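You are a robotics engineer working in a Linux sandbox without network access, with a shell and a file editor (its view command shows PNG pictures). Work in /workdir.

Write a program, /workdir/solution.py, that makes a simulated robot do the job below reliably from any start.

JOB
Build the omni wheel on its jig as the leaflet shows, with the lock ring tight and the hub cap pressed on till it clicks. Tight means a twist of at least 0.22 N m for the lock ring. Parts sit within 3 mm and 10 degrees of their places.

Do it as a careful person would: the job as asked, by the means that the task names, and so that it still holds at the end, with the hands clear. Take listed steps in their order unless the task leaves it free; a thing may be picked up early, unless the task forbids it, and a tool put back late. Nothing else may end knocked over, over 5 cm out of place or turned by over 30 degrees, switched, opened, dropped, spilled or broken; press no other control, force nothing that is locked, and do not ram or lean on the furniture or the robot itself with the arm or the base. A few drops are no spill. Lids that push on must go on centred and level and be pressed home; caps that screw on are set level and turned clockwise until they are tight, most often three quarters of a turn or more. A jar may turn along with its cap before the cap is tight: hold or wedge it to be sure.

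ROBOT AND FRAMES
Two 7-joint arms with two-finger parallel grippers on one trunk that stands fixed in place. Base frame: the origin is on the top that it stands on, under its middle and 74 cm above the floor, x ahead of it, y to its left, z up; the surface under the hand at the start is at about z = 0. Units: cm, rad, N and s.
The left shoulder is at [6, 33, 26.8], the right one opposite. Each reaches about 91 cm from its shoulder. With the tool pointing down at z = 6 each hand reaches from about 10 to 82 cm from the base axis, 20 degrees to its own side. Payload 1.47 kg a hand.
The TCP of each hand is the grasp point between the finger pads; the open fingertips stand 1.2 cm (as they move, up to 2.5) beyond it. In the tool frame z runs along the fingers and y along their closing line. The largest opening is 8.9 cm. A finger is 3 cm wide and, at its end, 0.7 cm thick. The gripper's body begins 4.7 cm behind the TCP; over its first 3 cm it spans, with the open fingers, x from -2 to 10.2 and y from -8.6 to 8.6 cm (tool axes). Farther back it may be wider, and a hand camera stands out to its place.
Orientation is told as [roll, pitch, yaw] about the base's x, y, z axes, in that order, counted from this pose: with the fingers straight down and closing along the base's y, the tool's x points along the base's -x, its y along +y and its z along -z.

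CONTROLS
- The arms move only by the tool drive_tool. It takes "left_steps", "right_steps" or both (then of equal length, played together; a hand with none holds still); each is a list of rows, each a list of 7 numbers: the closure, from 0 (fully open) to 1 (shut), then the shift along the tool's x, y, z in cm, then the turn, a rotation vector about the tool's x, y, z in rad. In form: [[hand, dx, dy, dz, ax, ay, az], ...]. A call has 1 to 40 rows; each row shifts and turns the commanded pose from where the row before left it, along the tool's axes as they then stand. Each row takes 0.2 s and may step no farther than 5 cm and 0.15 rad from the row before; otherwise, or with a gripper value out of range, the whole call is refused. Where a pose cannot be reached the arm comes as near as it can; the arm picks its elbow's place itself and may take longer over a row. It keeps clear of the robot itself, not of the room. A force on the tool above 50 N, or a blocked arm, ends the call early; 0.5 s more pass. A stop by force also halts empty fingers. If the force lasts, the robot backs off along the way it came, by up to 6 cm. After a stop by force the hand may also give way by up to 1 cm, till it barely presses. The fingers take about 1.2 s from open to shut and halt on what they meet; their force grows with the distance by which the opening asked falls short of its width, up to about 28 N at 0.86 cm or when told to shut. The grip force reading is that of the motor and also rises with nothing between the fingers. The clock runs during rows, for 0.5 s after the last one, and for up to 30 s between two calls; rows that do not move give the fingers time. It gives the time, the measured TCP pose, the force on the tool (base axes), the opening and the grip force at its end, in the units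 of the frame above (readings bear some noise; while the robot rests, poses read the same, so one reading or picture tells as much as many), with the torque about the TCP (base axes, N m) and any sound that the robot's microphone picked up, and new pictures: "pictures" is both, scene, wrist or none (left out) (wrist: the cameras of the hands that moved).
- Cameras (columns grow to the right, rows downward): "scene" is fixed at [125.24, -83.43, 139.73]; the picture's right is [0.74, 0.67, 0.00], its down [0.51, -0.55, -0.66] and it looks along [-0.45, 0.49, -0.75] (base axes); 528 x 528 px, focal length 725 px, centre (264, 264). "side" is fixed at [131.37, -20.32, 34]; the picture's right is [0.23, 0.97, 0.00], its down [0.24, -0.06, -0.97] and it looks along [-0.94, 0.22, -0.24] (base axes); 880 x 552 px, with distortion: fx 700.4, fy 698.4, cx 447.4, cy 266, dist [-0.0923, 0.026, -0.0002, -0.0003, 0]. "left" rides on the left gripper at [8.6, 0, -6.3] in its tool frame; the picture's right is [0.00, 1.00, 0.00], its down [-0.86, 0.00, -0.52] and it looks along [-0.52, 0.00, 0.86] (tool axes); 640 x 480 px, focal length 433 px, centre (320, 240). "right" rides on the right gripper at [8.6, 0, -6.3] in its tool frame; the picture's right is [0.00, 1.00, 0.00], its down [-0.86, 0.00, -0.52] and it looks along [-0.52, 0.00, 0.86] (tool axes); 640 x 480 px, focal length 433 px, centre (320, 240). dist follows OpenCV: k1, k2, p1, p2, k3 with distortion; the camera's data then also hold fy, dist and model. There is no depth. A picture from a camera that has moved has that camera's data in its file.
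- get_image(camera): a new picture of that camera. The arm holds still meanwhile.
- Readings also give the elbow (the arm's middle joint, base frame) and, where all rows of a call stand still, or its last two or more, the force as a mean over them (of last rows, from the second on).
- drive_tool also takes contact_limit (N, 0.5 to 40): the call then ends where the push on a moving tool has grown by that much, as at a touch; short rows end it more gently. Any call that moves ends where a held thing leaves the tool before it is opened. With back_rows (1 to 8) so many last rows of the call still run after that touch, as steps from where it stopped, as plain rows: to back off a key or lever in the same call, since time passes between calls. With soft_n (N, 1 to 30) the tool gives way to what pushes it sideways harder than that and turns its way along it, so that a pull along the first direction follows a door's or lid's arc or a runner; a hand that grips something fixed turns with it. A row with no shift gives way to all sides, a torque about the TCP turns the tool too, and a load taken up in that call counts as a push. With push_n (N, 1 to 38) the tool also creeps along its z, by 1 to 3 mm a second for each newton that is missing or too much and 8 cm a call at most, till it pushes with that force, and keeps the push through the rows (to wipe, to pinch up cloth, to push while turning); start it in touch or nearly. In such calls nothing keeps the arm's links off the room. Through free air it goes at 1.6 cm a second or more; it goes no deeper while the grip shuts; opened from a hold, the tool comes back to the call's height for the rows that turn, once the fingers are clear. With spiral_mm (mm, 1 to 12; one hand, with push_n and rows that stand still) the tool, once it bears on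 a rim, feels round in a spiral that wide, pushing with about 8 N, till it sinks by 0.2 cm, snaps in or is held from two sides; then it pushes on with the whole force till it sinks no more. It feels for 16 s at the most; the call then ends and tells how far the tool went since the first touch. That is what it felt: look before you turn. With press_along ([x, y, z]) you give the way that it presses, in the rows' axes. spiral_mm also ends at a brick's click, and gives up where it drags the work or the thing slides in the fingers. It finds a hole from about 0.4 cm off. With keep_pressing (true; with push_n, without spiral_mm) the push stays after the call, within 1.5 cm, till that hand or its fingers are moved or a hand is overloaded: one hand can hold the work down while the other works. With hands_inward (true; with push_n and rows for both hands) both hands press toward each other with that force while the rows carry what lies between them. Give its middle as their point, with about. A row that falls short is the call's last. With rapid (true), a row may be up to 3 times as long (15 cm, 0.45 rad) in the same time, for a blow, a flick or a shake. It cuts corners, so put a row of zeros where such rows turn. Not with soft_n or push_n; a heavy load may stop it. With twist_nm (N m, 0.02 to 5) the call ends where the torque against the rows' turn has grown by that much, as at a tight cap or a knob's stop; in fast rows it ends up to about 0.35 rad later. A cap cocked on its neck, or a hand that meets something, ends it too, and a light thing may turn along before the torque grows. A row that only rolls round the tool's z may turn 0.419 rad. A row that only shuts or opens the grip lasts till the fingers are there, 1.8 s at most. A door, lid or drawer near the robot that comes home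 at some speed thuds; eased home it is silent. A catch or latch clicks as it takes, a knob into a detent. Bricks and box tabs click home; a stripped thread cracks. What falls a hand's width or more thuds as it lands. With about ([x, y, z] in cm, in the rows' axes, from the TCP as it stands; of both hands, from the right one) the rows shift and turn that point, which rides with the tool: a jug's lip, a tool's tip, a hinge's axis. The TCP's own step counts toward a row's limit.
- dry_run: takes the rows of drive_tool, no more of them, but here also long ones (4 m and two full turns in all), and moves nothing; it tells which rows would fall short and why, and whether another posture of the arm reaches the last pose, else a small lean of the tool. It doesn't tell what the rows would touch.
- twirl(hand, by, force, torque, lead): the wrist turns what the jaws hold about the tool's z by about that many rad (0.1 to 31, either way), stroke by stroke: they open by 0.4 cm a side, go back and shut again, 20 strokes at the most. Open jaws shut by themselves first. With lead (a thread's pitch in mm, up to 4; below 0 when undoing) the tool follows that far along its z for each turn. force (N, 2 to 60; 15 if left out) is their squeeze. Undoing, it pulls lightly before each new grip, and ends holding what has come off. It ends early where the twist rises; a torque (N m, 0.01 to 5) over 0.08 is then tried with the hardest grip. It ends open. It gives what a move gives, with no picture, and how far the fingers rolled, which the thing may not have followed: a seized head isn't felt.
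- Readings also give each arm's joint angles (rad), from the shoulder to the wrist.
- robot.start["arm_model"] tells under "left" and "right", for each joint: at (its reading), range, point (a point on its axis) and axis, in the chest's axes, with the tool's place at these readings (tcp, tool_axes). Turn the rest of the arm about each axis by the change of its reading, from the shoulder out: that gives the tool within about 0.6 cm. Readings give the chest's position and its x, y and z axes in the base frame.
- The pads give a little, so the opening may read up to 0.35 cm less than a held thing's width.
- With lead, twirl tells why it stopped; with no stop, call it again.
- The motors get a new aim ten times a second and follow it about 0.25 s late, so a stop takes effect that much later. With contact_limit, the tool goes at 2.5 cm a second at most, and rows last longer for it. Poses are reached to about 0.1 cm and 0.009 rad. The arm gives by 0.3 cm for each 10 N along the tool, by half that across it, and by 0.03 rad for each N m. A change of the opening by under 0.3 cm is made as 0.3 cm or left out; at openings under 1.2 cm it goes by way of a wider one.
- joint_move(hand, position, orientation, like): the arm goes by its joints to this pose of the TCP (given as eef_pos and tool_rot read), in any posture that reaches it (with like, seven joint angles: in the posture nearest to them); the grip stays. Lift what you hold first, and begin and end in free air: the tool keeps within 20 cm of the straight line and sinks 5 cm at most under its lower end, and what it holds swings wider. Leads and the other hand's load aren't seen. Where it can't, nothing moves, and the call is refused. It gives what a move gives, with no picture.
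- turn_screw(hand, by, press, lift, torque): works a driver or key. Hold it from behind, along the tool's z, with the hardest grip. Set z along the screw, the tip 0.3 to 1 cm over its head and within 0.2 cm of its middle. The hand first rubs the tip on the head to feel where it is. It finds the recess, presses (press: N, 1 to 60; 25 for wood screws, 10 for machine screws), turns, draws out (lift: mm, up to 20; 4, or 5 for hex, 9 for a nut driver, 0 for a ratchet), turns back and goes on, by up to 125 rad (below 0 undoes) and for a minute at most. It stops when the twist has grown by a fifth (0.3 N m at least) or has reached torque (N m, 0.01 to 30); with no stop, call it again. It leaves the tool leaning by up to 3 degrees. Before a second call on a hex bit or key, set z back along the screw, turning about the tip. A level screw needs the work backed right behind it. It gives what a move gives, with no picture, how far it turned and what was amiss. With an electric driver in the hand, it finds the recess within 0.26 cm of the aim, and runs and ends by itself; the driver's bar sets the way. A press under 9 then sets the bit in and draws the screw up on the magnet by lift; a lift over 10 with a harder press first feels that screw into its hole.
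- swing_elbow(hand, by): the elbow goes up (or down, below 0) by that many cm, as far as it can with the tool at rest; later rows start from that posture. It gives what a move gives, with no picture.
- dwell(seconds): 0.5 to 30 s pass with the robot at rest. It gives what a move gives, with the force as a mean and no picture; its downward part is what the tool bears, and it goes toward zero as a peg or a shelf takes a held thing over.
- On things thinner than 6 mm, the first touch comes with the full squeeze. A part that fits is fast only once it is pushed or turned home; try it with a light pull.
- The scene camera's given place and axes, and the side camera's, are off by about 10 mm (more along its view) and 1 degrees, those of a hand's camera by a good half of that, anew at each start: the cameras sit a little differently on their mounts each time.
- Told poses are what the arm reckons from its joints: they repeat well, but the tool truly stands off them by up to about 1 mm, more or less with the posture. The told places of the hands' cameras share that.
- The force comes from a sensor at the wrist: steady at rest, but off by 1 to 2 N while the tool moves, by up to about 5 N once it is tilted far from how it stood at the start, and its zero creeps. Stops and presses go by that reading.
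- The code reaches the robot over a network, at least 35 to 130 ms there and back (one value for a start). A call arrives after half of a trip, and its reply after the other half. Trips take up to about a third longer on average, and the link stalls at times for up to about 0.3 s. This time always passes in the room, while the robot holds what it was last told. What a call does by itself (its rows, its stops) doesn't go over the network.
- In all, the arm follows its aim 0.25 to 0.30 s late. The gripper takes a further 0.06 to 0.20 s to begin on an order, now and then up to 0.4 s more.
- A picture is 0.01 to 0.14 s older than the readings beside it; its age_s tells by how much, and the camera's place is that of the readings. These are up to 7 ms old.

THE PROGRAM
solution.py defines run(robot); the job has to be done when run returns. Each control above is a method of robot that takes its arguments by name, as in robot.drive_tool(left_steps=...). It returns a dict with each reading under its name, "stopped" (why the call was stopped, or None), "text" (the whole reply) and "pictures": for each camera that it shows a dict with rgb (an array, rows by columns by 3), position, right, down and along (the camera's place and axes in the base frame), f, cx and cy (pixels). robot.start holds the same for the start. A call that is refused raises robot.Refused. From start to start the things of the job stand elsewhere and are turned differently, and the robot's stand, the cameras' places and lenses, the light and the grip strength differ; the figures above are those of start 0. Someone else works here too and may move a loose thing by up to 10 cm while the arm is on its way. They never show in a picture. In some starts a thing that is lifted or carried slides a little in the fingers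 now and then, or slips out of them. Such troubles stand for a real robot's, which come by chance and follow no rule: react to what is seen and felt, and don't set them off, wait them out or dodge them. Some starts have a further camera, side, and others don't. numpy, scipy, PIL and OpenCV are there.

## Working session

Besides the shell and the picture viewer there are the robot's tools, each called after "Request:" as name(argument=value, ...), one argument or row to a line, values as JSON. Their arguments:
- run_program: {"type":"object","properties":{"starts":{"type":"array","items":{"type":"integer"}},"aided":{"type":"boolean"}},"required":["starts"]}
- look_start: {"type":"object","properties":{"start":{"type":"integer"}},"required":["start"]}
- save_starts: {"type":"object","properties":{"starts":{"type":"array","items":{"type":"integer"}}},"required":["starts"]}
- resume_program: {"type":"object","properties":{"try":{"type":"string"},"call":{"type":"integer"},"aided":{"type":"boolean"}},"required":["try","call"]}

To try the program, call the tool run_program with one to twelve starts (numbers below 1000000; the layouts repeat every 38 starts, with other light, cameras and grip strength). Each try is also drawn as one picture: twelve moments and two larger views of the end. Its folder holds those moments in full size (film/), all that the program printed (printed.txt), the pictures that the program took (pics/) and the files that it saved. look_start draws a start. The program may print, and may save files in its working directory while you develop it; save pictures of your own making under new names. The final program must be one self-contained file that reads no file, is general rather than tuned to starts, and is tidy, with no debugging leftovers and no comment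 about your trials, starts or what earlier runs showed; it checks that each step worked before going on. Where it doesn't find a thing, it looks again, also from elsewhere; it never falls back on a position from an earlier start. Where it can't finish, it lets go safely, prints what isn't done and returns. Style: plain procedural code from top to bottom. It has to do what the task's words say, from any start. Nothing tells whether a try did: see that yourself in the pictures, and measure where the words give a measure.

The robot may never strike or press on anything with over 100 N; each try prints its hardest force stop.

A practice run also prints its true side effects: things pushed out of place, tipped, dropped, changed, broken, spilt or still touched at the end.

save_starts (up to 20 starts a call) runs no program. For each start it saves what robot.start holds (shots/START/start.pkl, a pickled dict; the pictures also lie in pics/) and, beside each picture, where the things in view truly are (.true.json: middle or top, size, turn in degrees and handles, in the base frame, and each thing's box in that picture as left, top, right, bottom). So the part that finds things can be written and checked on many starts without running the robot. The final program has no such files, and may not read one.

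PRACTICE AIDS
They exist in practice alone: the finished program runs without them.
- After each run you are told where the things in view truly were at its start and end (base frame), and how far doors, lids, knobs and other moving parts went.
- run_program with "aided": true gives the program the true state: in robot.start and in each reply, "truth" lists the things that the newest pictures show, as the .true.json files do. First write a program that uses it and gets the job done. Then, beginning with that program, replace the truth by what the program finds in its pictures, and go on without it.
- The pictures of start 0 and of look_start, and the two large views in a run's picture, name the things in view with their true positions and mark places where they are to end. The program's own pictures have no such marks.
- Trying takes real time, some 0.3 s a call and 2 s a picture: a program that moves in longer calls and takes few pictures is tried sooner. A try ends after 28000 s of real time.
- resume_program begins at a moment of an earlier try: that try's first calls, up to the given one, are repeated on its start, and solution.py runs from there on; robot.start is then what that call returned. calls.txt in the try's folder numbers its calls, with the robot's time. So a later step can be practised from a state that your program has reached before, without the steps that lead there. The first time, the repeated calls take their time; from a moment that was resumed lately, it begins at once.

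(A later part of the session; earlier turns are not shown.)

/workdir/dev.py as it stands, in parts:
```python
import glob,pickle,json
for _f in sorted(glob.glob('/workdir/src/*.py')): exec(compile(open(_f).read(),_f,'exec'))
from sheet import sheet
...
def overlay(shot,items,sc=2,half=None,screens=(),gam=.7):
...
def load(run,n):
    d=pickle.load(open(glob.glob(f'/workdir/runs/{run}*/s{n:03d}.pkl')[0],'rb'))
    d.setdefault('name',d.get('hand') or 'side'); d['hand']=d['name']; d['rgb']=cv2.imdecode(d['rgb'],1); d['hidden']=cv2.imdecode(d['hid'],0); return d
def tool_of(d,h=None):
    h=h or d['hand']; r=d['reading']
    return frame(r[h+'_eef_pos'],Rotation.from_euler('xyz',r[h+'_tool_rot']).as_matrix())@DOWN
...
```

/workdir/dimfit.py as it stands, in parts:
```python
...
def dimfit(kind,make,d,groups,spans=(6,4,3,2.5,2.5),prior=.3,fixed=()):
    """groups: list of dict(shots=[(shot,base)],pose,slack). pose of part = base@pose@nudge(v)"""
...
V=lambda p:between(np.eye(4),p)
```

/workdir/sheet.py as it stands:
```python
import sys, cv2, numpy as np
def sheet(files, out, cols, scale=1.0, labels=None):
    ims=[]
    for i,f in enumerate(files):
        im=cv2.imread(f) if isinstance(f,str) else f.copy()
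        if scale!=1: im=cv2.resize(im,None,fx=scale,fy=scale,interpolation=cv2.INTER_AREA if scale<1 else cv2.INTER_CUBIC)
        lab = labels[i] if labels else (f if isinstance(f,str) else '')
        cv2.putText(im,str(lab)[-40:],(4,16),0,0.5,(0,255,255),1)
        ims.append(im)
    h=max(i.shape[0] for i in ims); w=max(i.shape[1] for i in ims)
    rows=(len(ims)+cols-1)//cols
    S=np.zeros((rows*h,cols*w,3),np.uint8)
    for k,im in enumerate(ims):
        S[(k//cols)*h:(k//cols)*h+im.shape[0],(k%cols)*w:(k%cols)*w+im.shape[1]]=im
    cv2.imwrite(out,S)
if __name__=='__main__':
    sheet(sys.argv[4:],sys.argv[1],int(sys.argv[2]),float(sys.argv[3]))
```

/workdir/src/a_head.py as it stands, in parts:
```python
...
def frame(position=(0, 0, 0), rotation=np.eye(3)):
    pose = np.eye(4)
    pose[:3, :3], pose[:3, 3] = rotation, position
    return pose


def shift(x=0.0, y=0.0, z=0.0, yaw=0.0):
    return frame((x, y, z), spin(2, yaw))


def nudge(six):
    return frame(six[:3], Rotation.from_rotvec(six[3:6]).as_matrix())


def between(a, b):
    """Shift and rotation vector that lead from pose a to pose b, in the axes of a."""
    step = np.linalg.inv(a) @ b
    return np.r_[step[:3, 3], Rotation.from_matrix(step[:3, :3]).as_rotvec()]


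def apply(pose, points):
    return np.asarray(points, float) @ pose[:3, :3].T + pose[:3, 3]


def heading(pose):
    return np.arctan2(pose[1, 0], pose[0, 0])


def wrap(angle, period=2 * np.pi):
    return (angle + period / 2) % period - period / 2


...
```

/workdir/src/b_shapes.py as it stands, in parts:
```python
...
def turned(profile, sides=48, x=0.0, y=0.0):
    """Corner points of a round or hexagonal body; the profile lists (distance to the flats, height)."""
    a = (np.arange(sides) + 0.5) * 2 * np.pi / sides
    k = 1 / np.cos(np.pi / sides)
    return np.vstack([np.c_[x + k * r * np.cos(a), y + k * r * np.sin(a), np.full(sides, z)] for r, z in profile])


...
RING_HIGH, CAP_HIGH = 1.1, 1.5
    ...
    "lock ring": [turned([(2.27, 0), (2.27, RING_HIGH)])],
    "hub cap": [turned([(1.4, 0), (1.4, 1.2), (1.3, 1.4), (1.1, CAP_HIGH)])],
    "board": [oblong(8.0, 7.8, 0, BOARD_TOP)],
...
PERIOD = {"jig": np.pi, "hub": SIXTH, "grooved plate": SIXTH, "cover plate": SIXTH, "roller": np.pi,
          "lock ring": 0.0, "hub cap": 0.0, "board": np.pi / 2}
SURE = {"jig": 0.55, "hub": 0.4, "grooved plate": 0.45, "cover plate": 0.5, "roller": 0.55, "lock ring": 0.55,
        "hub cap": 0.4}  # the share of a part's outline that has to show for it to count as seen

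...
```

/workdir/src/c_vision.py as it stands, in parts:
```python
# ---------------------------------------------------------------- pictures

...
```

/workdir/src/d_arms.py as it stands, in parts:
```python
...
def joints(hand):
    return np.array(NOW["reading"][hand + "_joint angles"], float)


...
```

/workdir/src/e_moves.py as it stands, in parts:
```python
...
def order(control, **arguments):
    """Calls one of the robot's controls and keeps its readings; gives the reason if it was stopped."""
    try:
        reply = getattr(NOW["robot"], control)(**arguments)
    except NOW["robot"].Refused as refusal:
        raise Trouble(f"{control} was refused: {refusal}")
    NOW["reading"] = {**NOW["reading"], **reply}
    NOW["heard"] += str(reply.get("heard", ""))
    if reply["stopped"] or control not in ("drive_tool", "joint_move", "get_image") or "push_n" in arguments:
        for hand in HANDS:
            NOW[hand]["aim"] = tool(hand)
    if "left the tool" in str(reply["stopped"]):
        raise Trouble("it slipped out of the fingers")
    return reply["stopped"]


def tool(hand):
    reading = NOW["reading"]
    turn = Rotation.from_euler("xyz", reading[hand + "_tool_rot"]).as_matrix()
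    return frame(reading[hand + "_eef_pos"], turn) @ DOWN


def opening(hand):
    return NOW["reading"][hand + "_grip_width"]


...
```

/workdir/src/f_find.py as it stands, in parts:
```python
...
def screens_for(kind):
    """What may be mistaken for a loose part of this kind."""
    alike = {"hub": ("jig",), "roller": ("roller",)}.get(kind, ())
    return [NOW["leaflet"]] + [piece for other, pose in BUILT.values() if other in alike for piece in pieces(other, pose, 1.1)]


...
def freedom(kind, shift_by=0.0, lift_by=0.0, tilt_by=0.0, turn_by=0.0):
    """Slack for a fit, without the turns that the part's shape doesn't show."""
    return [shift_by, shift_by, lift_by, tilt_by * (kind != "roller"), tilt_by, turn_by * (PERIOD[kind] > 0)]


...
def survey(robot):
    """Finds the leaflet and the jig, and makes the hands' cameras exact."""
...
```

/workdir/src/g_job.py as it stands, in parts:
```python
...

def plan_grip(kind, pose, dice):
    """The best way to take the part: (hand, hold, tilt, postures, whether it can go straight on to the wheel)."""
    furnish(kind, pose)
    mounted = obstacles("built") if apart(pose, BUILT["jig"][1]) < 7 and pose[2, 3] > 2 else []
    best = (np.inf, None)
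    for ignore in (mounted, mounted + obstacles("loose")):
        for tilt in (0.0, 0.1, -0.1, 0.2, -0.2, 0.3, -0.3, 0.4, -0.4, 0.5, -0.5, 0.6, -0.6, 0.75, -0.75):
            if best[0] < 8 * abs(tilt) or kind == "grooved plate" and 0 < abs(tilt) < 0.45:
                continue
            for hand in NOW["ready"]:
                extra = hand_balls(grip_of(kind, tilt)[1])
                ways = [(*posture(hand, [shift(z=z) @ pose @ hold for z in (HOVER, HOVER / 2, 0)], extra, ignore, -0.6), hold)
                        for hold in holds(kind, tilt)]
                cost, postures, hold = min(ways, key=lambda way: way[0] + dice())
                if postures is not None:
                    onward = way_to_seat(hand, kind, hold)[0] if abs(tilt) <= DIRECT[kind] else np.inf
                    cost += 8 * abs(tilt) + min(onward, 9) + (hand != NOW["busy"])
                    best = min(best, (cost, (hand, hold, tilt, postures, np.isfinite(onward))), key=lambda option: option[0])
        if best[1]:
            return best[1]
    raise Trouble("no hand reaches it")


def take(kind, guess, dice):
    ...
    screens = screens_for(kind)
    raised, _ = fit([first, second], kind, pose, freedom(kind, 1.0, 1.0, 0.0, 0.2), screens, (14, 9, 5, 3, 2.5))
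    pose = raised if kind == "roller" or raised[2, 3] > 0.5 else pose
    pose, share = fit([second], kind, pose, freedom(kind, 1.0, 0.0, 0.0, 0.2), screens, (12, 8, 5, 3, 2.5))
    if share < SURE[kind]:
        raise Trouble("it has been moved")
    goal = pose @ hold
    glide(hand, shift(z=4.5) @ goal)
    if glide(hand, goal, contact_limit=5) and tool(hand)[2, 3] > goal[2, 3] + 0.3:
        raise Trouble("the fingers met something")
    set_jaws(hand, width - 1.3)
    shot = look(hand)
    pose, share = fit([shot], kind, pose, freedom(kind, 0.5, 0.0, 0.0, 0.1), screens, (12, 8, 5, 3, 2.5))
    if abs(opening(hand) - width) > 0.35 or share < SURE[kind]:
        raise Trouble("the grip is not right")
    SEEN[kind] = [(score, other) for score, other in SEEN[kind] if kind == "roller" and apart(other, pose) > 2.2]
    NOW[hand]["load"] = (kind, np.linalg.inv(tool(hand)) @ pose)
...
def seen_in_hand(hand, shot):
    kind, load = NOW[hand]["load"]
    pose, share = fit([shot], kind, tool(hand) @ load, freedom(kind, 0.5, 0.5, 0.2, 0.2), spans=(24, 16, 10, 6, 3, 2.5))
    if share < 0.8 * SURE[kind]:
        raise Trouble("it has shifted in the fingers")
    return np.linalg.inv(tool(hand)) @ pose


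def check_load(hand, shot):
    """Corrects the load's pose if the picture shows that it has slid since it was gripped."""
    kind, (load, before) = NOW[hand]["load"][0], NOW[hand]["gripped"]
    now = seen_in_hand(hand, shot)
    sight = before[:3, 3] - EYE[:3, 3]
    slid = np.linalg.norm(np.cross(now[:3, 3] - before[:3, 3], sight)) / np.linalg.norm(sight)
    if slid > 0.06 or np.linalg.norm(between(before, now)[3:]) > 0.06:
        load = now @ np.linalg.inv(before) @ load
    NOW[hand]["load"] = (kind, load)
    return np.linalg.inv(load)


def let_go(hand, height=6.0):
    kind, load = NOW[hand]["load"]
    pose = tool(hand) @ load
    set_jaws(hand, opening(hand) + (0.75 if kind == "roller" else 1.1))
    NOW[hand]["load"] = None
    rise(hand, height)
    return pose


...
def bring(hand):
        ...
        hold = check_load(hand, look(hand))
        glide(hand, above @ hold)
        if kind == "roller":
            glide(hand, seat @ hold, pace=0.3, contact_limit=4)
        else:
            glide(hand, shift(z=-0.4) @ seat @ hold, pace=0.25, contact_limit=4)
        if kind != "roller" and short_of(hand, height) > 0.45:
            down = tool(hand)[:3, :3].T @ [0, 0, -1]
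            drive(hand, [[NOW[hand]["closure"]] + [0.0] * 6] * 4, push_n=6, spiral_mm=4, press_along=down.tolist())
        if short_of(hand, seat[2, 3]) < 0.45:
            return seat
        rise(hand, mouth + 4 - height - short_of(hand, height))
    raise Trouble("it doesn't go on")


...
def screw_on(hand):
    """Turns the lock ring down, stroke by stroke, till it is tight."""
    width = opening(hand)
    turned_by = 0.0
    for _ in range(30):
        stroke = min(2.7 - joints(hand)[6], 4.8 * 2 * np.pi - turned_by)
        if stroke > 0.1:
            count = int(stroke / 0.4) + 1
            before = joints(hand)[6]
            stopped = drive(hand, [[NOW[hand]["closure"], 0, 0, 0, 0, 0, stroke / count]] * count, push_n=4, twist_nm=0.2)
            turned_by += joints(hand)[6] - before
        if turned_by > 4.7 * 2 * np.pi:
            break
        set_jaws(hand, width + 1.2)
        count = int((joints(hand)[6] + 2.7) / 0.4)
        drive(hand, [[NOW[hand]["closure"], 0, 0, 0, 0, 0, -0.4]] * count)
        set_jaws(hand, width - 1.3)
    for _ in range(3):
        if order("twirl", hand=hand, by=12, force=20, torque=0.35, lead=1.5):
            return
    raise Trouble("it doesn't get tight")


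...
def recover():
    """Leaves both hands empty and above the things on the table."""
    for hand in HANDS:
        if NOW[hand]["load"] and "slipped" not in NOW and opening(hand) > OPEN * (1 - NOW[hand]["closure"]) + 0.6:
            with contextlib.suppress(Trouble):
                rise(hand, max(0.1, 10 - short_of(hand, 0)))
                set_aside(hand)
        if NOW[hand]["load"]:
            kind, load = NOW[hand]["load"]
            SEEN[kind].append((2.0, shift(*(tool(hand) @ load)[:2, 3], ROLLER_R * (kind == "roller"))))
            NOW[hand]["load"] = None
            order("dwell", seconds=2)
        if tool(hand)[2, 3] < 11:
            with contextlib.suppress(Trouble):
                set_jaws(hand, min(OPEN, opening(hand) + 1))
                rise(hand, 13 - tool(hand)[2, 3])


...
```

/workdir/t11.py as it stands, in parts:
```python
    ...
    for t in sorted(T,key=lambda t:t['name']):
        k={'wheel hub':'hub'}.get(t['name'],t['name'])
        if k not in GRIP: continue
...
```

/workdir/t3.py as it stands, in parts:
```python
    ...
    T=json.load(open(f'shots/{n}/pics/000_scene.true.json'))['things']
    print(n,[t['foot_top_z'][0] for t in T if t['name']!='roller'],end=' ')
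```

View /tmp/a.png

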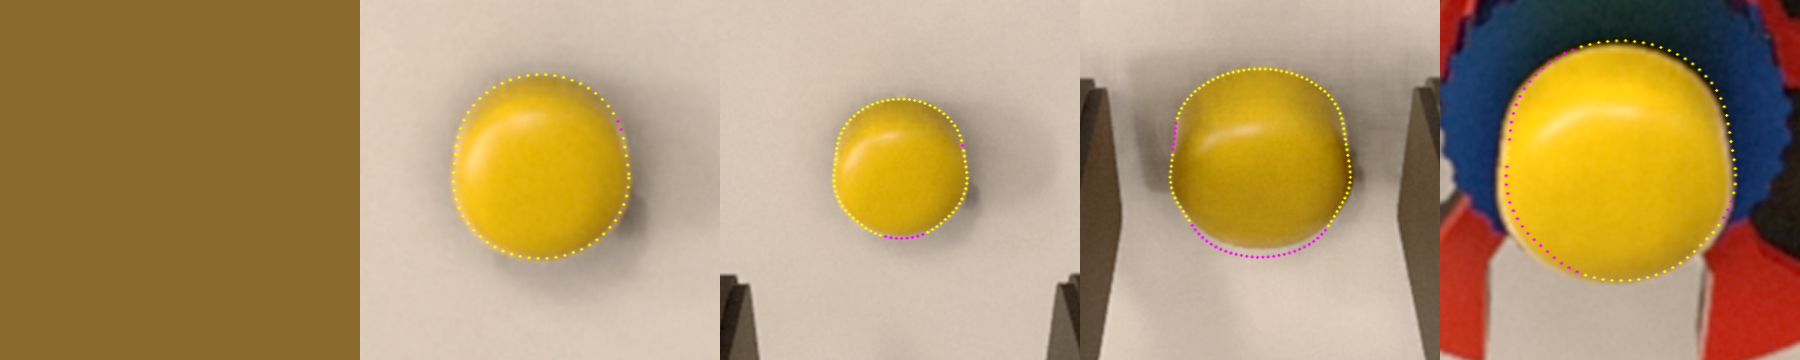

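```bash
cd /workdir && cat > t13.py <<'E'
from dimfit import *
MOUNT['right']=np.array([-0.121,-0.013,-0.527,-0.008,-0.005,0.007])
S=[load('015',n) for n in range(1,11)]
def make(d): return [turned([(d[0],0),(d[0],d[1]),(1.3,d[2]),(1.1,d[3]),(.75,d[4]),(.3,1.5)])]
I=np.eye(4)
d,P=dimfit('hub cap',make,[1.38,1.0,1.15,1.28,1.4],[dict(shots=[(s,I) for s in S[2:5]],pose=shift(71.44,-20.37,0),slack=[.5,.5,.01,0,0,0])],prior=.2,spans=(8,6,4,3,2.5,2.5))
print(V(P[0]))
for s in S[2:6]: print(fit([s],'hub cap',P[0],freedom('hub cap',.5,.5,0,0))[0][:3,3],fit([s],'hub cap',P[0],freedom('hub cap',.5,0,0,0))[1])
L=np.linalg.inv(tool_of(S[5]))@P[0]; print(V(L))
for s in S[5:]:
    p,sh=fit([s],'hub cap',tool_of(s)@L,freedom('hub cap',.5,.5,0.2,0),spans=(24,16,10,6,3,2.5)); print(between(tool_of(s)@L,p),sh)
E
python t13.py
```

```text
hub cap dims [1.368 1.09  1.225 1.28  1.4  ] med 0.308 in 0.99
[ 71.432 -20.416  -0.004   0.     -0.     -0.   ]
[ 71.44  -20.382  -0.055] 0.984375
[ 71.444 -20.388  -0.051] 1.0
[ 71.422 -20.437   0.012] 1.0
[ 71.452 -20.49    0.049] 1.0
[-0.146  0.033  2.864 -2.223  2.211  0.001]
[ 0.01   0.015 -0.022  0.035  0.006  0.   ] 1.0
[ 0.011  0.145 -0.091  0.037  0.009 -0.   ] 1.0
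[ 0.004 -0.114  0.103  0.039 -0.036  0.   ] 0.8507462686567164
[ 0.017 -0.26   0.26  -0.018 -0.02   0.   ] 0.8307692307692308
[-0.006 -0.12   0.145  0.007 -0.05  -0.   ] 0.8382352941176471
```

```bash
cd /workdir && python - <<'E'
s=open('/workdir/src/b_shapes.py').read()
s=s.replace("turned([(1.4, 0), (1.4, 1.2), (1.3, 1.4), (1.1, CAP_HIGH)])","turned([(1.37, 0), (1.37, 1.09), (1.3, 1.22), (0.75, 1.4), (0.3, CAP_HIGH)])").replace('"hub cap": 0.4}','"hub cap": 0.55}')
open('/workdir/src/b_shapes.py','w').write(s)
s=open('/workdir/src/g_job.py').read()
i=s.index('def check_load'); j=s.index('def let_go')
s=s[:i]+'''def check_load(hand, shot):
    """Corrects the load's pose by what it has slid since it was gripped; gives the tool's pose in the part's frame.

    A picture tells little along the line of sight, so a change along it counts as a slide downward as far as it can.
    """
    kind, (load, before) = NOW[hand]["load"][0], NOW[hand]["gripped"]
    change = between(before, seen_in_hand(hand, shot))
    sight = apply(np.linalg.inv(before), EYE[:3, 3])
    sight /= np.linalg.norm(sight)
    change[:3] -= sight * np.clip(change[:2] @ sight[:2] / (sight[:2] @ sight[:2]), -0.35, 0.35)
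    change[3:5] *= np.linalg.norm(change[3:5]) > 0.07
    NOW[hand]["load"] = (kind, load @ nudge(change))
    return np.linalg.inv(load @ nudge(change))


'''+s[j:]
s=s.replace(' and "slipped" not in NOW','')
open('/workdir/src/g_job.py','w').write(s)
E
cat > devrun.py <<'E'
import glob,pickle,json,sys,traceback,time as _time
for _f in sorted(glob.glob(globals().get('SRC','/workdir/src')+'/*.py')): exec(compile(open(_f).read(),_f,'exec'))
np.set_printoptions(precision=2,suppress=True,linewidth=170)
_N=[0,0]; _T0=_time.time()
def V(p): return between(np.eye(4),p)
def P4(p): return '(%.2f %.2f %.2f y%.1f t%.1f)'%(*p[:3,3],np.degrees(heading(p)),np.degrees(np.arccos(np.clip(abs(p[2,2]),0,1))))
def log(*a): print(f'[{_N[1]} t={NOW["reading"]["clock"]:.0f} r={_time.time()-_T0:.0f}]',*a,flush=True)
_look=look; _order=order; _fit=fit
def look(name):
    s=_look(name); _N[0]+=1; s['n']=_N[0]
    d={k:v for k,v in s.items() if k not in('rgb','hidden')}
    d['rgb']=cv2.imencode('.png',s['rgb'])[1]; d['hid']=cv2.imencode('.png',s['hidden'])[1]
    d['reading']={k:v for k,v in NOW['reading'].items() if k!='pictures'}; d['mount']=MOUNT[s['name']].copy(); d['call']=_N[1]
    d['state']=dict(SEEN=SEEN,BUILT=BUILT,ROOM=ROOM,MOUNT=MOUNT,NOW={k:v for k,v in NOW.items() if k not in('robot','reading')})
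    pickle.dump(d,open(f's{_N[0]:03d}.pkl','wb')); return s
def order(control,**a):
    _N[1]+=1
    try: return _order(control,**a)
    except Trouble as e:
        if 'refused' in str(e): _N[1]-=1
        raise
    finally:
        r=NOW['reading']
        if control!='get_image':
            t=[l for l in r['text'].split('chest axes')[-1].split('\n')[1:]+r['text'].split('right_elbow')[-1].split('chest position')[0].split('\n')[1:] if l and 'joints allow' not in l and 'stops so far' not in l]
            h=a.get('hand') or ('left' if 'left_steps' in a else 'right')
            if t or 'push_n' in a: log('   ',control,{k:v for k,v in a.items() if k in('push_n','twist_nm','spiral_mm','contact_limit')},P4(tool(h)),'F',r[h+'_wrist_force'],'T',r[h+'_ft_torque'],' | '.join(t).replace('the force on the tool changed by as much as was asked','touch').split('; the commanded')[0][:200])
def truth(name): return [t for t in NOW['reading'].get('truth',[]) if t['name']=={'hub':'wheel hub'}.get(name,name)]
def fit(shots,kind,pose,slack,*a,**k):
    p,sh=_fit(shots,kind,pose,slack,*a,**k); T=truth(kind); o=''
    if T:
        t=min(T,key=lambda t:np.hypot(t['centre'][0]-p[0,3],t['centre'][1]-p[1,3])); z=t['centre'][2] if kind=='roller' else t['foot_top_z'][0]
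        o='  err %.2f %.2f %.2f'%(p[0,3]-t['centre'][0],p[1,3]-t['centre'][1],p[2,3]-z)+(' yaw %.0f'%np.degrees(wrap(heading(p)-np.radians(t['yaw']),PERIOD[kind]/(1+(kind=='roller')))) if PERIOD[kind] else '')+(' tilt %s'%t['tilt'] if t['tilt'] not in(0,90) else '')
    log('  fit',sys._getframe(1).f_code.co_name,kind,[s.get('n') for s in shots],P4(p),'%.2f'%sh,o,MOUNT[shots[0]['name']]*[1,1,1,57,57,57] if k.get('mount') else ''); return p,sh
def _wrap(name,show):
    f=globals()[name]
    def g(*a,**k):
        r=f(*a,**k); log(name,show(r,*a)); return r
    globals()[name]=g
_wrap('plan_grip',lambda r,kind,pose,*a:f'{kind} {P4(pose)} {r[0]} tilt {r[2]} direct {r[4]} q {r[3][-1]}')
_wrap('fence',lambda r,p,d:f'{P4(p)} {d}')
_wrap('check_load',lambda r,h,s:f'{between(NOW[h]["gripped"][0],NOW[h]["load"][1])} w {opening(h)}')
_wrap('bring',lambda r,h:f'{P4(r)} part {P4(tool(h)@NOW[h]["load"][1])} q {joints(h)}')
_wrap('mount',lambda r,k:f'=========== {k} done')
_run=run
def run(robot):
    try: _run(robot)
    except Exception: traceback.print_exc(file=sys.stdout)
    log('end')
E
echo "exec(open('/workdir/devrun.py').read())" > solution.py
cat > fake.py <<'E'
# quick syntax/flow check without the simulator
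from dev import *
import dev,time
st=start(0)
class R:
    start=st
    class Refused(Exception): pass
    def __getattr__(s,k): raise KeyboardInterrupt(k)
t=time.time()
try: survey(R())
except KeyboardInterrupt as e: print('first call',e,time.time()-t)
for k,v in SEEN.items(): print(k,[(round(s,2),p[:2,3].round(0)) for s,p in v])
E
python fake.py
```

```text
first call joint_move 12.395751237869263
jig [(np.float64(0.72), array([ 33., -50.])), (np.float64(0.55), array([ 24., -15.])), (np.float64(0.54), array([ 24., -10.]))]
hub [(np.float64(1.86), array([ 41., -13.]))]
grooved plate [(np.float64(0.79), array([22., -9.])), (np.float64(0.79), array([ 25., -12.])), (np.float64(0.59), array([53.,  6.])), (np.float64(0.53), array([ 33., -48.]))]
cover plate [(np.float64(0.86), array([16., 14.]))]
roller [(np.float64(1.95), array([75.,  2.])), (np.float64(1.92), array([75.,  7.])), (np.float64(1.92), array([67., 12.])), (np.float64(1.9), array([67.,  7.])), (np.float64(1.9), array([75., 13.])), (np.float64(1.58), array([66.,  3.])), (np.float64(0.76), array([72.,  6.]))]
lock ring [(np.float64(0.83), array([31.,  6.])), (np.float64(0.93), array([34.,  3.]))]
hub cap [(np.float64(1.65), array([ 71., -20.])), (np.float64(0.45), array([ 20., -42.])), (np.float64(0.51), array([69.,  2.])), (np.float64(0.47), array([75., 11.])), (np.float64(0.45), array([ 59., -43.]))]
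board [(np.float64(1.73), array([71.,  7.])), (np.float64(1.64), array([ 60., -49.])), (np.float64(0.49), array([ 81., -48.])), (np.float64(0.62), array([ 47., -50.]))]
```

```bash
cd /workdir && sed -i 's/alike = {"hub": ("jig",), "roller": ("roller",)}/alike = {"hub": ("jig",), "grooved plate": ("jig",), "roller": ("roller",)}/' src/f_find.py
```

```text
(no output)
```

Request:
run_program(
  starts=[0,1],
  aided=true,
)

```text
start 0: the program ran to its end; ended at 677 s after 584 calls; force stops 0; side effects: none; picture: runs/017_start0/film.png
truly, at the start (base frame, cm): wheel hub middle [41.3, -13.4, 2.8], turned 65.0 degrees; grooved plate middle [24.0, -11.8, 0.5], turned -27.0 degrees; cover plate middle [18.3, 11.4, 0.7], turned -5.0 degrees; roller middle [66.2, 2.9, 2.4], turned -87.0 degrees; roller middle [74.2, 3.2, 2.4], turned 93.0 degrees; roller middle [65.9, 7.9, 2.4], turned -87.0 degrees; roller middle [73.9, 8.2, 2.4], turned 93.0 degrees; roller middle [65.7, 12.9, 2.4], turned -87.0 degrees; roller middle [73.7, 13.3, 2.4], turned -87.0 degrees; lock ring middle [32.8, 3.6, 0.6], turned 109.0 degrees; hub cap middle [71.5, -20.3, 0.8], turned -43.0 degrees; wheel leaflet middle [59.8, 34.2, 13.3], turned 0.0 degrees; roller board middle [69.9, 8.0, 0.7], turned 3.0 degrees
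truly, at the end (base frame, cm): wheel hub middle [50.0, 6.5, 5.3], turned 60.0 degrees; grooved plate middle [50.0, 6.6, 4.2], turned 0.0 degrees; cover plate middle [18.3, 11.4, 0.7], turned -5.0 degrees; roller middle [34.3, 13.3, 1.3], turned -31.0 degrees; roller middle [52.6, 11.0, 4.3], turned 60.0 degrees; roller middle [52.6, 2.1, 4.3], turned -60.0 degrees; roller middle [31.5, -5.0, 1.3], turned 60.0 degrees; roller middle [47.3, 2.1, 4.3], turned -120.0 degrees; roller middle [38.4, -4.4, 1.3], turned -120.0 degrees; lock ring middle [32.8, 3.6, 0.6], turned 109.0 degrees; hub cap middle [71.5, -20.3, 0.8], turned -43.0 degrees; roller board middle [69.9, 8.3, 0.7], turned 3.0 degrees
 -0.17, 0.0] stopped in row 5 (right hand): touch
[540 t=621 r=638] plan_grip roller (36.45 -11.28 1.24 y-60.2 t0.3) left tilt 0.1 direct True q [ 0.96  0.46  0.01  2.07  0.    0.52 -0.08]
[550 t=638 r=648]   fit locate roller [116] (36.49 -11.04 1.03 y-60.5 t0.0) 0.96   err -0.01 0.16 -0.27 yaw 0 
[550 t=638 r=648] plan_grip roller (36.49 -11.04 1.03 y-60.5 t0.0) left tilt 0.0 direct True q [ 0.97  0.5   0.    1.97  0.    0.67 -0.09]
[555 t=644 r=651]   fit take roller [116, 117] (36.50 -11.08 1.20 y-60.6 t0.0) 0.90   err 0.00 0.12 -0.10 yaw 0 
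[555 t=644 r=651]   fit take roller [117] (36.50 -11.07 1.20 y-60.6 t0.0) 0.97   err -0.00 0.13 -0.10 yaw 0 
[560 t=650 r=655]   fit take roller [118] (36.51 -10.97 1.20 y-60.8 t0.0) 0.87   err 0.01 0.13 -0.10 yaw 0 
[560 t=650 r=655]   fit seen_in_hand roller [118] (36.52 -10.99 1.22 y-60.9 t0.4) 0.90   err 0.02 0.11 -0.08 yaw 0 
[564 t=654 r=661]   fit seen_in_hand roller [119] (47.53 1.96 11.44 y-29.8 t0.0) 0.78   err 0.13 0.06 0.04 yaw 1 
[564 t=654 r=661] check_load [ 0.    0.04 -0.03  0.    0.    0.  ] w 2.65
[564 t=654 r=661]   fit remeasure grooved plate [119] (50.08 6.63 3.70 y60.0 t0.0) 0.42   err 0.08 0.03 0.00 yaw -0 
[567 t=657 r=664]   fit seen_in_hand roller [120] (47.74 1.90 6.28 y-31.1 t0.4) 0.48   err 0.24 0.00 -0.02 yaw -0 
[567 t=657 r=664] check_load [ 0.    0.04 -0.11  0.    0.   -0.01] w 2.65
[569 t=659 r=668]     drive_tool {'contact_limit': 4} (47.51 2.02 8.13 y-29.3 t0.7) F [0.2, 0.3, 3.3] T [0.02, 0.04, 0.0] stopped in row 3 (left hand): touch
[572 t=662 r=671]   fit seen_in_hand roller [121] (47.59 2.23 9.39 y-29.2 t3.0) 0.57   err 0.09 0.13 -0.11 yaw -1 
[572 t=662 r=671] check_load [ 0.    0.04 -0.07  0.    0.    0.  ] w 2.65
[572 t=662 r=671]   fit remeasure grooved plate [121] (50.08 6.64 3.70 y59.0 t0.0) 0.40   err 0.08 0.04 0.00 yaw 0 
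[575 t=664 r=675]   fit seen_in_hand roller [122] (47.82 1.87 6.51 y-32.2 t4.5) 0.26   err 0.32 -0.13 0.21 yaw -0 
roller: it has shifted in the fingers
[579 t=668 r=679]   fit seen_in_hand roller [123] (31.66 -4.94 9.09 y-30.5 t0.4) 0.79   err -0.04 0.16 -0.11 yaw 1 
[579 t=668 r=679] check_load [ 0.    0.03  0.01  0.    0.   -0.  ] w 2.65
[582 t=674 r=683]     drive_tool {'contact_limit': 3} (31.54 -4.94 3.33 y-29.8 t0.5) F [-0.1, 0.1, 2.2] T [0.03, 0.03, 0.02] stopped in row 5 (left hand): touch
Stopped: the roller could not be put on. Not done: roller, roller, roller, roller, roller, roller, cover plate, lock ring, hub cap.
[584 t=677 r=685] end

start 1: the program ran to its end; ended at 896 s after 582 calls; force stops 0; side effects: none; picture: runs/017_start1/film.png
truly, at the start (base frame, cm): wheel hub middle [31.8, 14.8, 2.8], turned -154.0 degrees; grooved plate middle [-9.3, 18.3, 0.5], turned -15.0 degrees; cover plate middle [18.6, 27.4, 0.7], turned 134.0 degrees; roller middle [33.3, -25.7, 2.4], turned -112.0 degrees; roller middle [40.7, -28.7, 2.4], turned 68.0 degrees; roller middle [35.1, -21.0, 2.4], turned -112.0 degrees; roller middle [42.5, -24.1, 2.4], turned 68.0 degrees; roller middle [37.0, -16.4, 2.4], turned -112.0 degrees; roller middle [44.4, -19.3, 2.4], turned -112.0 degrees; lock ring middle [49.2, -1.3, 0.6], turned 31.0 degrees; hub cap middle [11.5, 5.8, 0.8], turned -99.0 degrees; wheel leaflet middle [51.6, 21.3, 13.3], turned -44.0 degrees; roller board middle [38.8, -22.6, 0.7], turned -22.0 degrees
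truly, at the end (base frame, cm): wheel hub middle [25.8, 4.6, 5.3], turned -165.0 degrees; grooved plate middle [25.8, 4.6, 4.2], turned -106.0 degrees; cover plate middle [18.6, 27.4, 0.7], turned 134.0 degrees; roller middle [32.5, 8.7, 1.3], turned -57.0 degrees; roller middle [17.5, -6.8, 1.3], turned 120.0 degrees; roller middle [14.5, 15.1, 1.3], turned -89.0 degrees; roller middle [21.1, 3.5, 4.6], turned 34.0 degrees; roller middle [24.4, -0.4, 4.3], turned -106.0 degrees; roller middle [27.3, 9.7, 4.3], turned -106.0 degrees; lock ring middle [49.2, -1.3, 0.6], turned 31.0 degrees; hub cap middle [11.5, 5.8, 0.8], turned -99.0 degrees; wheel leaflet middle [51.6, 21.3, 13.3], turned -44.0 degrees
=860 r=923]   fit take roller [116] (23.19 -7.63 1.24 y-28.6 t0.0) 0.66   err -0.01 0.07 -0.06 yaw 1 
[548 t=860 r=923]   fit seen_in_hand roller [116] (23.28 -7.68 1.37 y-27.9 t1.5) 0.77   err 0.08 0.02 0.07 yaw 2 
[552 t=864 r=927]   fit seen_in_hand roller [117] (23.79 -0.32 11.52 y-22.4 t0.3) 0.64   err -0.01 0.08 -0.08 yaw 1 
[552 t=864 r=927] check_load [ 0.    0.02  0.23 -0.    0.   -0.02] w 2.64
[552 t=864 r=927]   fit remeasure grooved plate [117] (25.89 4.67 3.70 y69.0 t0.0) 0.14   err -0.01 -0.03 0.00 yaw -5 
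[555 t=866 r=930]   fit seen_in_hand roller [118] (24.05 -0.36 6.31 y-20.8 t1.2) 0.62   err 0.15 0.04 0.01 yaw 2 
[555 t=866 r=930] check_load [-0.   -0.    0.23 -0.    0.   -0.01] w 2.64
[557 t=869 r=933]     drive_tool {'contact_limit': 4} (23.93 -0.35 7.92 y-22.1 t0.3) F [0.5, -1.5, 2.4] T [0.2, -0.04, 0.04] stopped in row 3 (right hand): touch
[560 t=871 r=935]   fit seen_in_hand roller [119] (23.92 -0.41 9.42 y-20.8 t1.6) 0.64   err 0.12 -0.01 0.02 yaw 2 
[560 t=871 r=935] check_load [ 0.    0.02  0.21 -0.    0.    0.  ] w 2.64
[560 t=871 r=935]   fit remeasure grooved plate [119] (25.76 4.59 3.70 y68.7 t0.0) 0.11   err -0.04 -0.11 0.00 yaw -5 
[563 t=873 r=938]   fit seen_in_hand roller [120] (24.01 -0.33 6.26 y-22.0 t0.5) 0.60   err 0.11 0.07 0.06 yaw -0 
[563 t=873 r=938] check_load [ 0.    0.03  0.23 -0.    0.   -0.01] w 2.64
[565 t=876 r=940]     drive_tool {'contact_limit': 4} (23.93 -0.44 7.94 y-22.2 t0.2) F [-0.8, -1.3, 1.6] T [0.18, 0.0, 0.03] stopped in row 3 (right hand): touch
[568 t=878 r=942]   fit seen_in_hand roller [121] (24.03 -0.48 9.47 y-20.8 t3.5) 0.67   err 0.23 0.02 0.17 yaw 1 
[568 t=878 r=942] check_load [ 0.    0.    0.22 -0.   -0.    0.  ] w 2.64
[568 t=878 r=942]   fit remeasure grooved plate [121] (25.80 4.56 3.70 y69.6 t0.0) 0.11   err -0.10 -0.04 0.00 yaw -4 
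[571 t=880 r=945]   fit seen_in_hand roller [122] (23.77 -0.33 6.01 y-22.1 t1.2) 0.28   err -0.03 0.07 -0.19 yaw 2 
roller: it has shifted in the fingers
[577 t=888 r=951]   fit seen_in_hand roller [123] (14.24 15.27 8.98 y-0.6 t0.9) 0.85   err -0.16 0.07 -0.12 yaw 0 
[577 t=888 r=951] check_load [ 0.    0.    0.25 -0.    0.   -0.02] w 2.64
[580 t=893 r=955]     drive_tool {'contact_limit': 3} (14.56 15.12 3.10 y0.9 t0.5) F [-0.1, -1.4, 0.2] T [0.2, -0.02, 0.03] stopped in row 5 (right hand): touch
Stopped: the roller could not be put on. Not done: roller, roller, roller, roller, roller, roller, cover plate, lock ring, hub cap.
[582 t=896 r=956] end
```

```bash
cd /workdir && sed -i "s|^def log(\*a): print(\(.*\),flush=True)|_LOG=open('log.txt','w')\ndef log(*a): _print(\1,flush=True,file=_LOG)\n_print=print\ndef print(*a,**k): _print(f'[{_N[1]}]',*a,**k); log('!!',*a)|" devrun.py && head -100 runs/017_start0/printed.txt | cut -c1-175
```

```text
[0 t=0 r=6] fence (59.80 34.50 0.00 y1.1 t0.0) 4.0
[15 t=32 r=36]   fit calibrate jig [2, 3, 4, 5] (50.04 6.57 0.00 y0.2 t0.0) 0.98  [ 0.33 -0.13  0.74  0.45 -0.32 -1.08]
[18 t=42 r=47] fence (59.80 33.90 0.00 y1.1 t0.0) 1.5
[32 t=66 r=63]   fit calibrate jig [7, 8, 9, 10] (50.01 6.46 -0.00 y0.1 t0.2) 0.96  [-0.18  0.05 -0.51 -0.29 -0.1   0.19]
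[32 t=66 r=67] plan_grip hub (41.17 -13.23 0.00 y0.0 t0.0) left tilt 0.0 direct True q [ 0.92  0.61 -0.    1.76  0.    0.77 -1.7 ]
[40 t=79 r=75]   fit locate hub [11] (41.25 -13.36 0.00 y18.3 t0.0) 0.50   err -0.05 0.04 0.00 yaw 13 
[40 t=79 r=75] plan_grip hub (41.25 -13.36 0.00 y18.3 t0.0) left tilt 0.0 direct True q [ 0.92  0.61  0.    1.75 -0.    0.78 -1.38]
[45 t=84 r=79]   fit take hub [11, 12] (41.33 -13.36 0.00 y5.2 t0.0) 0.70   err 0.03 0.04 0.00 yaw 0 
[45 t=84 r=79]   fit take hub [12] (41.33 -13.36 0.00 y5.2 t0.0) 0.68   err 0.03 0.04 0.00 yaw 0 
[50 t=91 r=83]   fit take hub [13] (41.34 -13.30 0.00 y6.3 t0.0) 0.89   err 0.04 -0.00 0.00 yaw 1 
[50 t=91 r=83]   fit seen_in_hand hub [13] (41.32 -13.30 -0.02 y6.3 t0.6) 0.89   err 0.02 -0.00 -0.02 yaw 1 
[54 t=95 r=87]   fit seen_in_hand hub [14] (50.04 6.58 9.74 y0.2 t1.0) 0.87   err 0.04 0.08 -0.06 yaw 1 
[54 t=95 r=87] check_load [ 0.01 -0.01 -0.01 -0.    0.    0.  ] w 2.8
[54 t=95 r=87]   fit remeasure jig [14] (50.03 6.57 0.00 y0.1 t0.0) 0.98  
[57 t=97 r=89]   fit seen_in_hand hub [15] (50.00 6.55 4.58 y-0.3 t0.4) 0.81   err 0.00 0.05 -0.02 yaw 1 
[57 t=97 r=89] check_load [ 0.   -0.01  0.02 -0.    0.   -0.01] w 2.8
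[59 t=101 r=92]     drive_tool {'contact_limit': 4} (50.09 6.55 6.61 y-150.2 t0.1) F [0.2, 0.2, 0.6] T [-0.02, 0.04, 0.01] stopped in row 10 (left hand): touch
[59 t=101 r=92] bring (50.03 6.57 2.50 y0.1 t0.0) part (50.05 6.54 2.51 y0.2 t0.1) q [ 0.52  0.37  0.03  2.05 -0.01  0.72 -2.07]
[66 t=107 r=97]   fit inspect hub [16, 17] (49.95 6.55 2.61 y-0.0 t0.3) 0.77   err -0.05 0.05 0.11 yaw -0 
[66 t=107 r=97] mount =========== hub done
[66 t=107 r=97] plan_grip grooved plate (25.27 -12.07 0.00 y34.4 t0.0) left tilt 0.0 direct True q [ 1.17  0.41  0.    2.16 -0.    0.56 -1.9 ]
[70 t=112 r=101]   fit locate grooved plate [18] (24.01 -11.79 0.00 y33.6 t0.0) 0.72   err 0.01 0.01 0.00 yaw 1 
[70 t=112 r=101] plan_grip grooved plate (24.01 -11.79 0.00 y33.6 t0.0) left tilt 0.0 direct True q [ 1.19  0.39  0.    2.19 -0.    0.55 -1.89]
[75 t=116 r=104]   fit take grooved plate [18, 19] (24.03 -11.79 -0.04 y33.7 t0.0) 0.76   err 0.03 0.01 -0.04 yaw 1 
[75 t=116 r=104]   fit take grooved plate [19] (24.00 -11.79 0.00 y33.7 t0.0) 0.77   err 0.00 0.01 0.00 yaw 1 
[80 t=123 r=110]   fit take grooved plate [20] (23.98 -11.75 0.00 y33.9 t0.0) 0.73   err -0.02 0.05 0.00 yaw -0 
[80 t=123 r=110]   fit seen_in_hand grooved plate [20] (23.98 -11.75 0.01 y33.9 t0.1) 0.74   err -0.02 0.05 0.01 yaw -0 
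[84 t=128 r=117]   fit seen_in_hand grooved plate [21] (49.92 6.38 12.11 y59.8 t0.4) 0.81   err 0.02 -0.02 0.01 yaw -0 
[84 t=128 r=117] check_load [-0.01 -0.01 -0.03  0.    0.   -0.  ] w 6.8
[84 t=128 r=117]   fit remeasure hub [21] (50.02 6.56 2.50 y1.0 t0.0) 0.83   err 0.02 0.06 0.00 yaw 1 
[87 t=130 r=120]   fit seen_in_hand grooved plate [22] (50.06 6.68 8.77 y61.0 t0.5) 0.76   err 0.06 0.08 -0.03 yaw -0 
[87 t=130 r=120] check_load [-0.   -0.01 -0.    0.    0.   -0.  ] w 6.8
[89 t=137 r=128]     drive_tool {'contact_limit': 4} (50.08 6.52 5.88 y-149.2 t0.3) F [0.4, 0.3, 0.9] T [-0.03, 0.08, 0.0] stopped in row 22 (left hand): touch
[89 t=137 r=128] bring (50.02 6.56 3.70 y61.0 t0.0) part (50.06 6.55 3.72 y61.0 t0.3) q [ 0.55  0.39 -0.01  2.06 -0.01  0.69 -2.06]
[96 t=142 r=133]   fit inspect grooved plate [23, 24] (50.08 6.57 3.67 y61.1 t0.2) 0.54   err 0.08 0.07 -0.03 yaw 0 
[96 t=142 r=133] mount =========== grooved plate done
[96 t=142 r=133] plan_grip roller (75.28 2.29 2.35 y0.0 t0.0) left tilt -0.3 direct True q [ 0.46  1.08 -0.03  0.99 -0.14  0.81 -2.61]
[101 t=148 r=137]   fit locate roller [25] (74.12 3.25 2.31 y1.6 t0.0) 0.91   err -0.08 0.05 -0.09 yaw -1 
[101 t=148 r=137] plan_grip roller (74.12 3.25 2.31 y1.6 t0.0) left tilt -0.2 direct True q [ 0.44  1.09 -0.01  0.93 -0.1   0.94 -2.63]
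[106 t=153 r=140]   fit take roller [25, 26] (74.11 3.25 2.32 y1.7 t0.0) 0.89   err -0.09 0.05 -0.08 yaw -1 
[106 t=153 r=140]   fit take roller [26] (74.12 3.24 2.32 y1.8 t0.0) 0.86   err -0.08 0.04 -0.08 yaw -1 
[111 t=159 r=145]   fit take roller [27] (74.18 3.26 2.32 y2.1 t0.0) 0.95   err -0.02 0.06 -0.08 yaw 0 
[111 t=159 r=145]   fit seen_in_hand roller [27] (74.28 3.25 2.23 y2.2 t1.0) 0.99   err 0.08 0.05 -0.17 yaw 0 
[116 t=166 r=154]   fit seen_in_hand roller [28] (52.65 11.22 11.25 y151.5 t1.0) 0.95   err 0.05 0.12 -0.05 yaw -1 
[116 t=166 r=154] check_load [-0.   -0.13  0.02  0.    0.    0.  ] w 2.67
[116 t=166 r=154]   fit remeasure grooved plate [28] (50.16 6.55 3.70 y61.1 t0.0) 0.46   err 0.16 0.05 0.00 yaw 0 
[119 t=168 r=158]   fit seen_in_hand roller [29] (52.63 11.15 6.05 y151.0 t0.9) 0.98   err 0.03 0.15 -0.05 yaw 0 
[119 t=168 r=158] check_load [-0.   -0.12  0.01  0.    0.    0.01] w 2.67
[121 t=171 r=160] bring (52.67 11.10 5.00 y151.1 t0.0) part (52.64 11.12 4.93 y151.4 t0.1) q [ 0.43  0.48  0.02  1.83 -0.03  1.03 -0.05]
[128 t=176 r=165]   fit inspect roller [30, 31] (52.90 10.97 4.62 y151.1 t5.0) 0.69   err 0.30 -0.13 0.32 yaw 0 
roller: it doesn't sit right
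[128 t=176 r=165] plan_grip roller (52.90 10.97 4.62 y151.1 t5.0) left tilt 0.0 direct True q [ 0.42  0.33  0.02  2.14 -0.    0.58 -0.07]
[132 t=180 r=168]   fit locate roller [32] (52.47 11.26 3.89 y-26.5 t0.0) 0.68   err -0.13 0.16 -0.41 yaw 3 
[132 t=180 r=168] plan_grip roller (52.47 11.26 3.89 y-26.5 t0.0) left tilt 0.0 direct True q [ 0.44  0.38  0.    2.06 -0.    0.7  -0.02]
[137 t=185 r=172]   fit take roller [32, 33] (52.81 11.02 4.48 y-29.0 t0.0) 0.65   err 0.21 -0.08 0.18 yaw 0 
[137 t=185 r=172]   fit take roller [33] (52.83 11.02 4.48 y-28.8 t0.0) 0.76   err 0.23 -0.08 0.18 yaw 0 
[139 t=189 r=175]     drive_tool {'contact_limit': 5} (52.94 11.06 6.91 y-28.6 t0.1) F [0.0, 0.2, 1.8] T [-0.01, 0.07, 0.0] stopped in row 2 (left hand): touch
[142 t=192 r=179]   fit take roller [34] (52.88 11.39 4.48 y-36.8 t0.0) 0.22   err 0.18 0.29 0.78 yaw -8 
roller: the grip is not right
[144 t=195 r=182] plan_grip roller (65.80 13.25 2.35 y0.0 t0.0) left tilt 0.0 direct True q [ 0.32  0.75 -0.    1.5   0.    0.89  0.32]
[148 t=198 r=186]   fit locate roller [35] (65.81 12.95 2.43 y3.9 t0.0) 0.64   err 0.11 0.05 0.03 yaw 1 
[148 t=198 r=186] plan_grip roller (65.81 12.95 2.43 y3.9 t0.0) left tilt 0.0 direct True q [ 0.32  0.75 -0.    1.49  0.    0.9   0.39]
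[153 t=203 r=190]   fit take roller [35, 36] (65.78 12.98 2.34 y3.1 t0.0) 0.63   err 0.08 0.08 -0.06 yaw 0 
[153 t=203 r=190]   fit take roller [36] (65.80 12.98 2.34 y3.2 t0.0) 0.62   err 0.10 0.08 -0.06 yaw 0 
[158 t=209 r=195]   fit take roller [37] (65.82 13.02 2.34 y2.6 t0.0) 0.70   err 0.12 0.12 -0.06 yaw -2 
[158 t=209 r=195]   fit seen_in_hand roller [37] (65.61 13.01 2.13 y2.2 t3.5) 0.81   err -0.09 0.11 -0.27 yaw -3 
[162 t=213 r=200]   fit seen_in_hand roller [38] (47.65 2.01 11.30 y-28.1 t0.3) 0.91   err 0.15 0.11 0.00 yaw 5 
[162 t=213 r=200] check_load [-0.    0.02 -0.   -0.    0.    0.02] w 2.67
[162 t=213 r=200]   fit remeasure grooved plate [38] (50.03 6.50 3.70 y59.8 t0.0) 0.36   err 0.03 0.00 0.00 yaw -0 
[165 t=216 r=203]   fit seen_in_hand roller [39] (47.45 1.97 6.08 y-32.0 t1.6) 0.83   err 0.15 0.07 0.08 yaw -2 
[165 t=216 r=203] check_load [ 0.01  0.02  0.01  0.   -0.09 -0.  ] w 2.67
[167 t=218 r=206] bring (47.41 2.00 5.00 y-30.2 t0.0) part (47.43 2.00 4.98 y-30.4 t0.2) q [0.62 0.42 0.02 1.94 0.   0.87 0.12]
[174 t=224 r=211]   fit inspect roller [40, 41] (47.63 1.96 4.75 y-29.3 t6.1) 0.69   err 0.33 -0.04 0.45 yaw 1 
roller: it doesn't sit right
[174 t=224 r=211] plan_grip roller (47.63 1.96 4.75 y-29.3 t6.1) left tilt 0.0 direct True q [ 0.64  0.33  0.01  2.15 -0.03  0.56  0.15]
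[178 t=227 r=215]   fit locate roller [42] (47.65 1.96 4.92 y-28.2 t0.0) 0.71   err 0.35 -0.04 0.62 yaw 2 
[178 t=227 r=215] plan_grip roller (47.65 1.96 4.92 y-28.2 t0.0) left tilt 0.0 direct True q [ 0.64  0.38 -0.    2.03  0.    0.73  0.15]
[183 t=232 r=219]   fit take roller [42, 43] (47.59 1.99 4.61 y-28.8 t0.0) 0.61   err 0.29 -0.01 0.31 yaw 1 
[183 t=232 r=219]   fit take roller [43] (47.61 1.97 4.61 y-29.0 t0.0) 0.70   err 0.31 -0.03 0.31 yaw 1 
[188 t=239 r=227]   fit take roller [44] (47.52 1.64 4.61 y-17.2 t0.0) 0.28   err 0.22 -0.46 1.01 yaw 13 
roller: the grip is not right
[190 t=242 r=231] plan_grip roller (65.78 7.93 2.35 y0.0 t0.0) left tilt 0.0 direct True q [ 0.4   0.82  0.    1.38 -0.    0.94  0.4 ]
[194 t=246 r=234]   fit locate roller [45] (66.05 7.98 2.40 y3.5 t0.0) 0.79   err 0.15 0.08 0.00 yaw 1 
[194 t=246 r=235] plan_grip roller (66.05 7.98 2.40 y3.5 t0.0) left tilt 0.0 direct True q [ 0.39  0.82 -0.    1.37  0.    0.95  0.46]
[199 t=250 r=238]   fit take roller [45, 46] (66.02 7.99 2.35 y3.4 t0.0) 0.77   err 0.12 0.09 -0.05 yaw 0 
[199 t=250 r=238]   fit take roller [46] (66.02 7.99 2.35 y3.4 t0.0) 0.75   err 0.12 0.09 -0.05 yaw 0 
[204 t=256 r=242]   fit take roller [47] (66.02 8.08 2.35 y2.8 t0.0) 0.80   err 0.12 0.08 -0.05 yaw 1 
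[204 t=256 r=242]   fit seen_in_hand roller [47] (65.94 8.07 2.27 y2.7 t1.1) 0.82   err 0.04 0.07 -0.13 yaw 1 
[208 t=261 r=247]   fit seen_in_hand roller [48] (52.60 2.01 11.24 y30.6 t0.9) 0.66   err 0.10 0.11 -0.06 yaw 3 
[208 t=261 r=247] check_load [ 0.   -0.   -0.07  0.   -0.    0.02] w 2.72
[208 t=261 r=247]   fit remeasure grooved plate [48] (50.04 6.70 3.70 y60.3 t0.0) 0.32   err 0.04 0.10 0.00 yaw 0 
[211 t=263 r=249]   fit seen_in_hand roller [49] (52.79 2.21 6.18 y30.4 t3.4) 0.60   err 0.19 0.21 0.08 yaw -1 
[211 t=263 r=249] check_load [-0.    0.   -0.03  0.   -0.08  0.02] w 2.67
[213 t=266 r=251] bring (52.66 2.21 5.00 y30.3 t0.0) part (52.64 2.22 5.03 y30.0 t0.1) q [0.54 0.51 0.03 1.81 0.07 0.86 1.04]
[220 t=271 r=258]   fit inspect roller [50, 51] (52.81 2.23 4.63 y29.9 t7.2) 0.73   err 0.21 0.23 0.33 yaw -0 
roller: it doesn't sit right
[220 t=271 r=258] plan_grip roller (52.81 2.23 4.63 y29.9 t7.2) left tilt 0.0 direct True q [ 0.66  0.47 -0.04  1.92 -0.15  0.71 -1.89]
[224 t=278 r=264]   fit locate roller [52] (47.28 1.98 4.82 y-28.5 t0.0) 0.79   err -0.02 -0.12 0.52 yaw 1 
[224 t=278 r=264] plan_grip roller (47.28 1.98 4.82 y-28.5 t0.0) left tilt 0.0 direct True q [ 0.64  0.37  0.    2.05 -0.    0.72  0.15]
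[229 t=285 r=268]   fit take roller [52, 53] (47.37 2.17 4.31 y-29.8 t0.0) 0.58   err 0.07 0.07 0.01 yaw 0 
```

```bash
cd /workdir && cat >> dev.py <<'E'
def restore(d):
    st=d['state']
    for k in('SEEN','BUILT','ROOM','MOUNT'): globals()[k].clear(); globals()[k].update(st[k])
    NOW.update(st['NOW']); NOW['reading']=d['reading']
V=lambda p:between(np.eye(4),p)
def P4(p): return '(%.2f %.2f %.2f y%.1f t%.1f)'%(*p[:3,3],np.degrees(heading(p)),np.degrees(np.arccos(np.clip(abs(p[2,2]),0,1))))
def tp(d,kind,near=None):
    T=[t for t in d['reading'].get('truth',[]) if t['name']=={'hub':'wheel hub'}.get(kind,kind)]
    if not T: return None
    t=min(T,key=lambda t:np.hypot(t['centre'][0]-near[0],t['centre'][1]-near[1])) if near is not None else T[0]
    return shift(*t['centre'][:2],t['centre'][2] if kind=='roller' else t['foot_top_z'][0],np.radians(t['yaw']+90*(kind=='roller')))
E
cat > t14.py <<'E'
from dev import *
ims=[]
for n,near in ((30,(52.6,11)),(31,(52.6,11)),(36,(65.7,12.9)),(39,(47.3,2)),(40,(47.3,2)),(41,(47.3,2))):
    d=load('017_start0',n); restore(d); p=tp(d,'roller',near); print(P4(p)); ims.append(overlay(d,[('roller',p)],2.2,110))
sheet(ims,'/tmp/a.png',3)
E
python t14.py
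```

```text
(52.60 11.10 4.30 y-29.0 t0.0)
(52.60 11.10 4.30 y-29.0 t0.0)
(65.70 12.90 2.40 y3.0 t0.0)
(47.30 1.90 6.00 y-30.0 t0.0)
(47.30 2.00 4.30 y-30.0 t0.0)
(47.30 2.00 4.30 y-30.0 t0.0)
```

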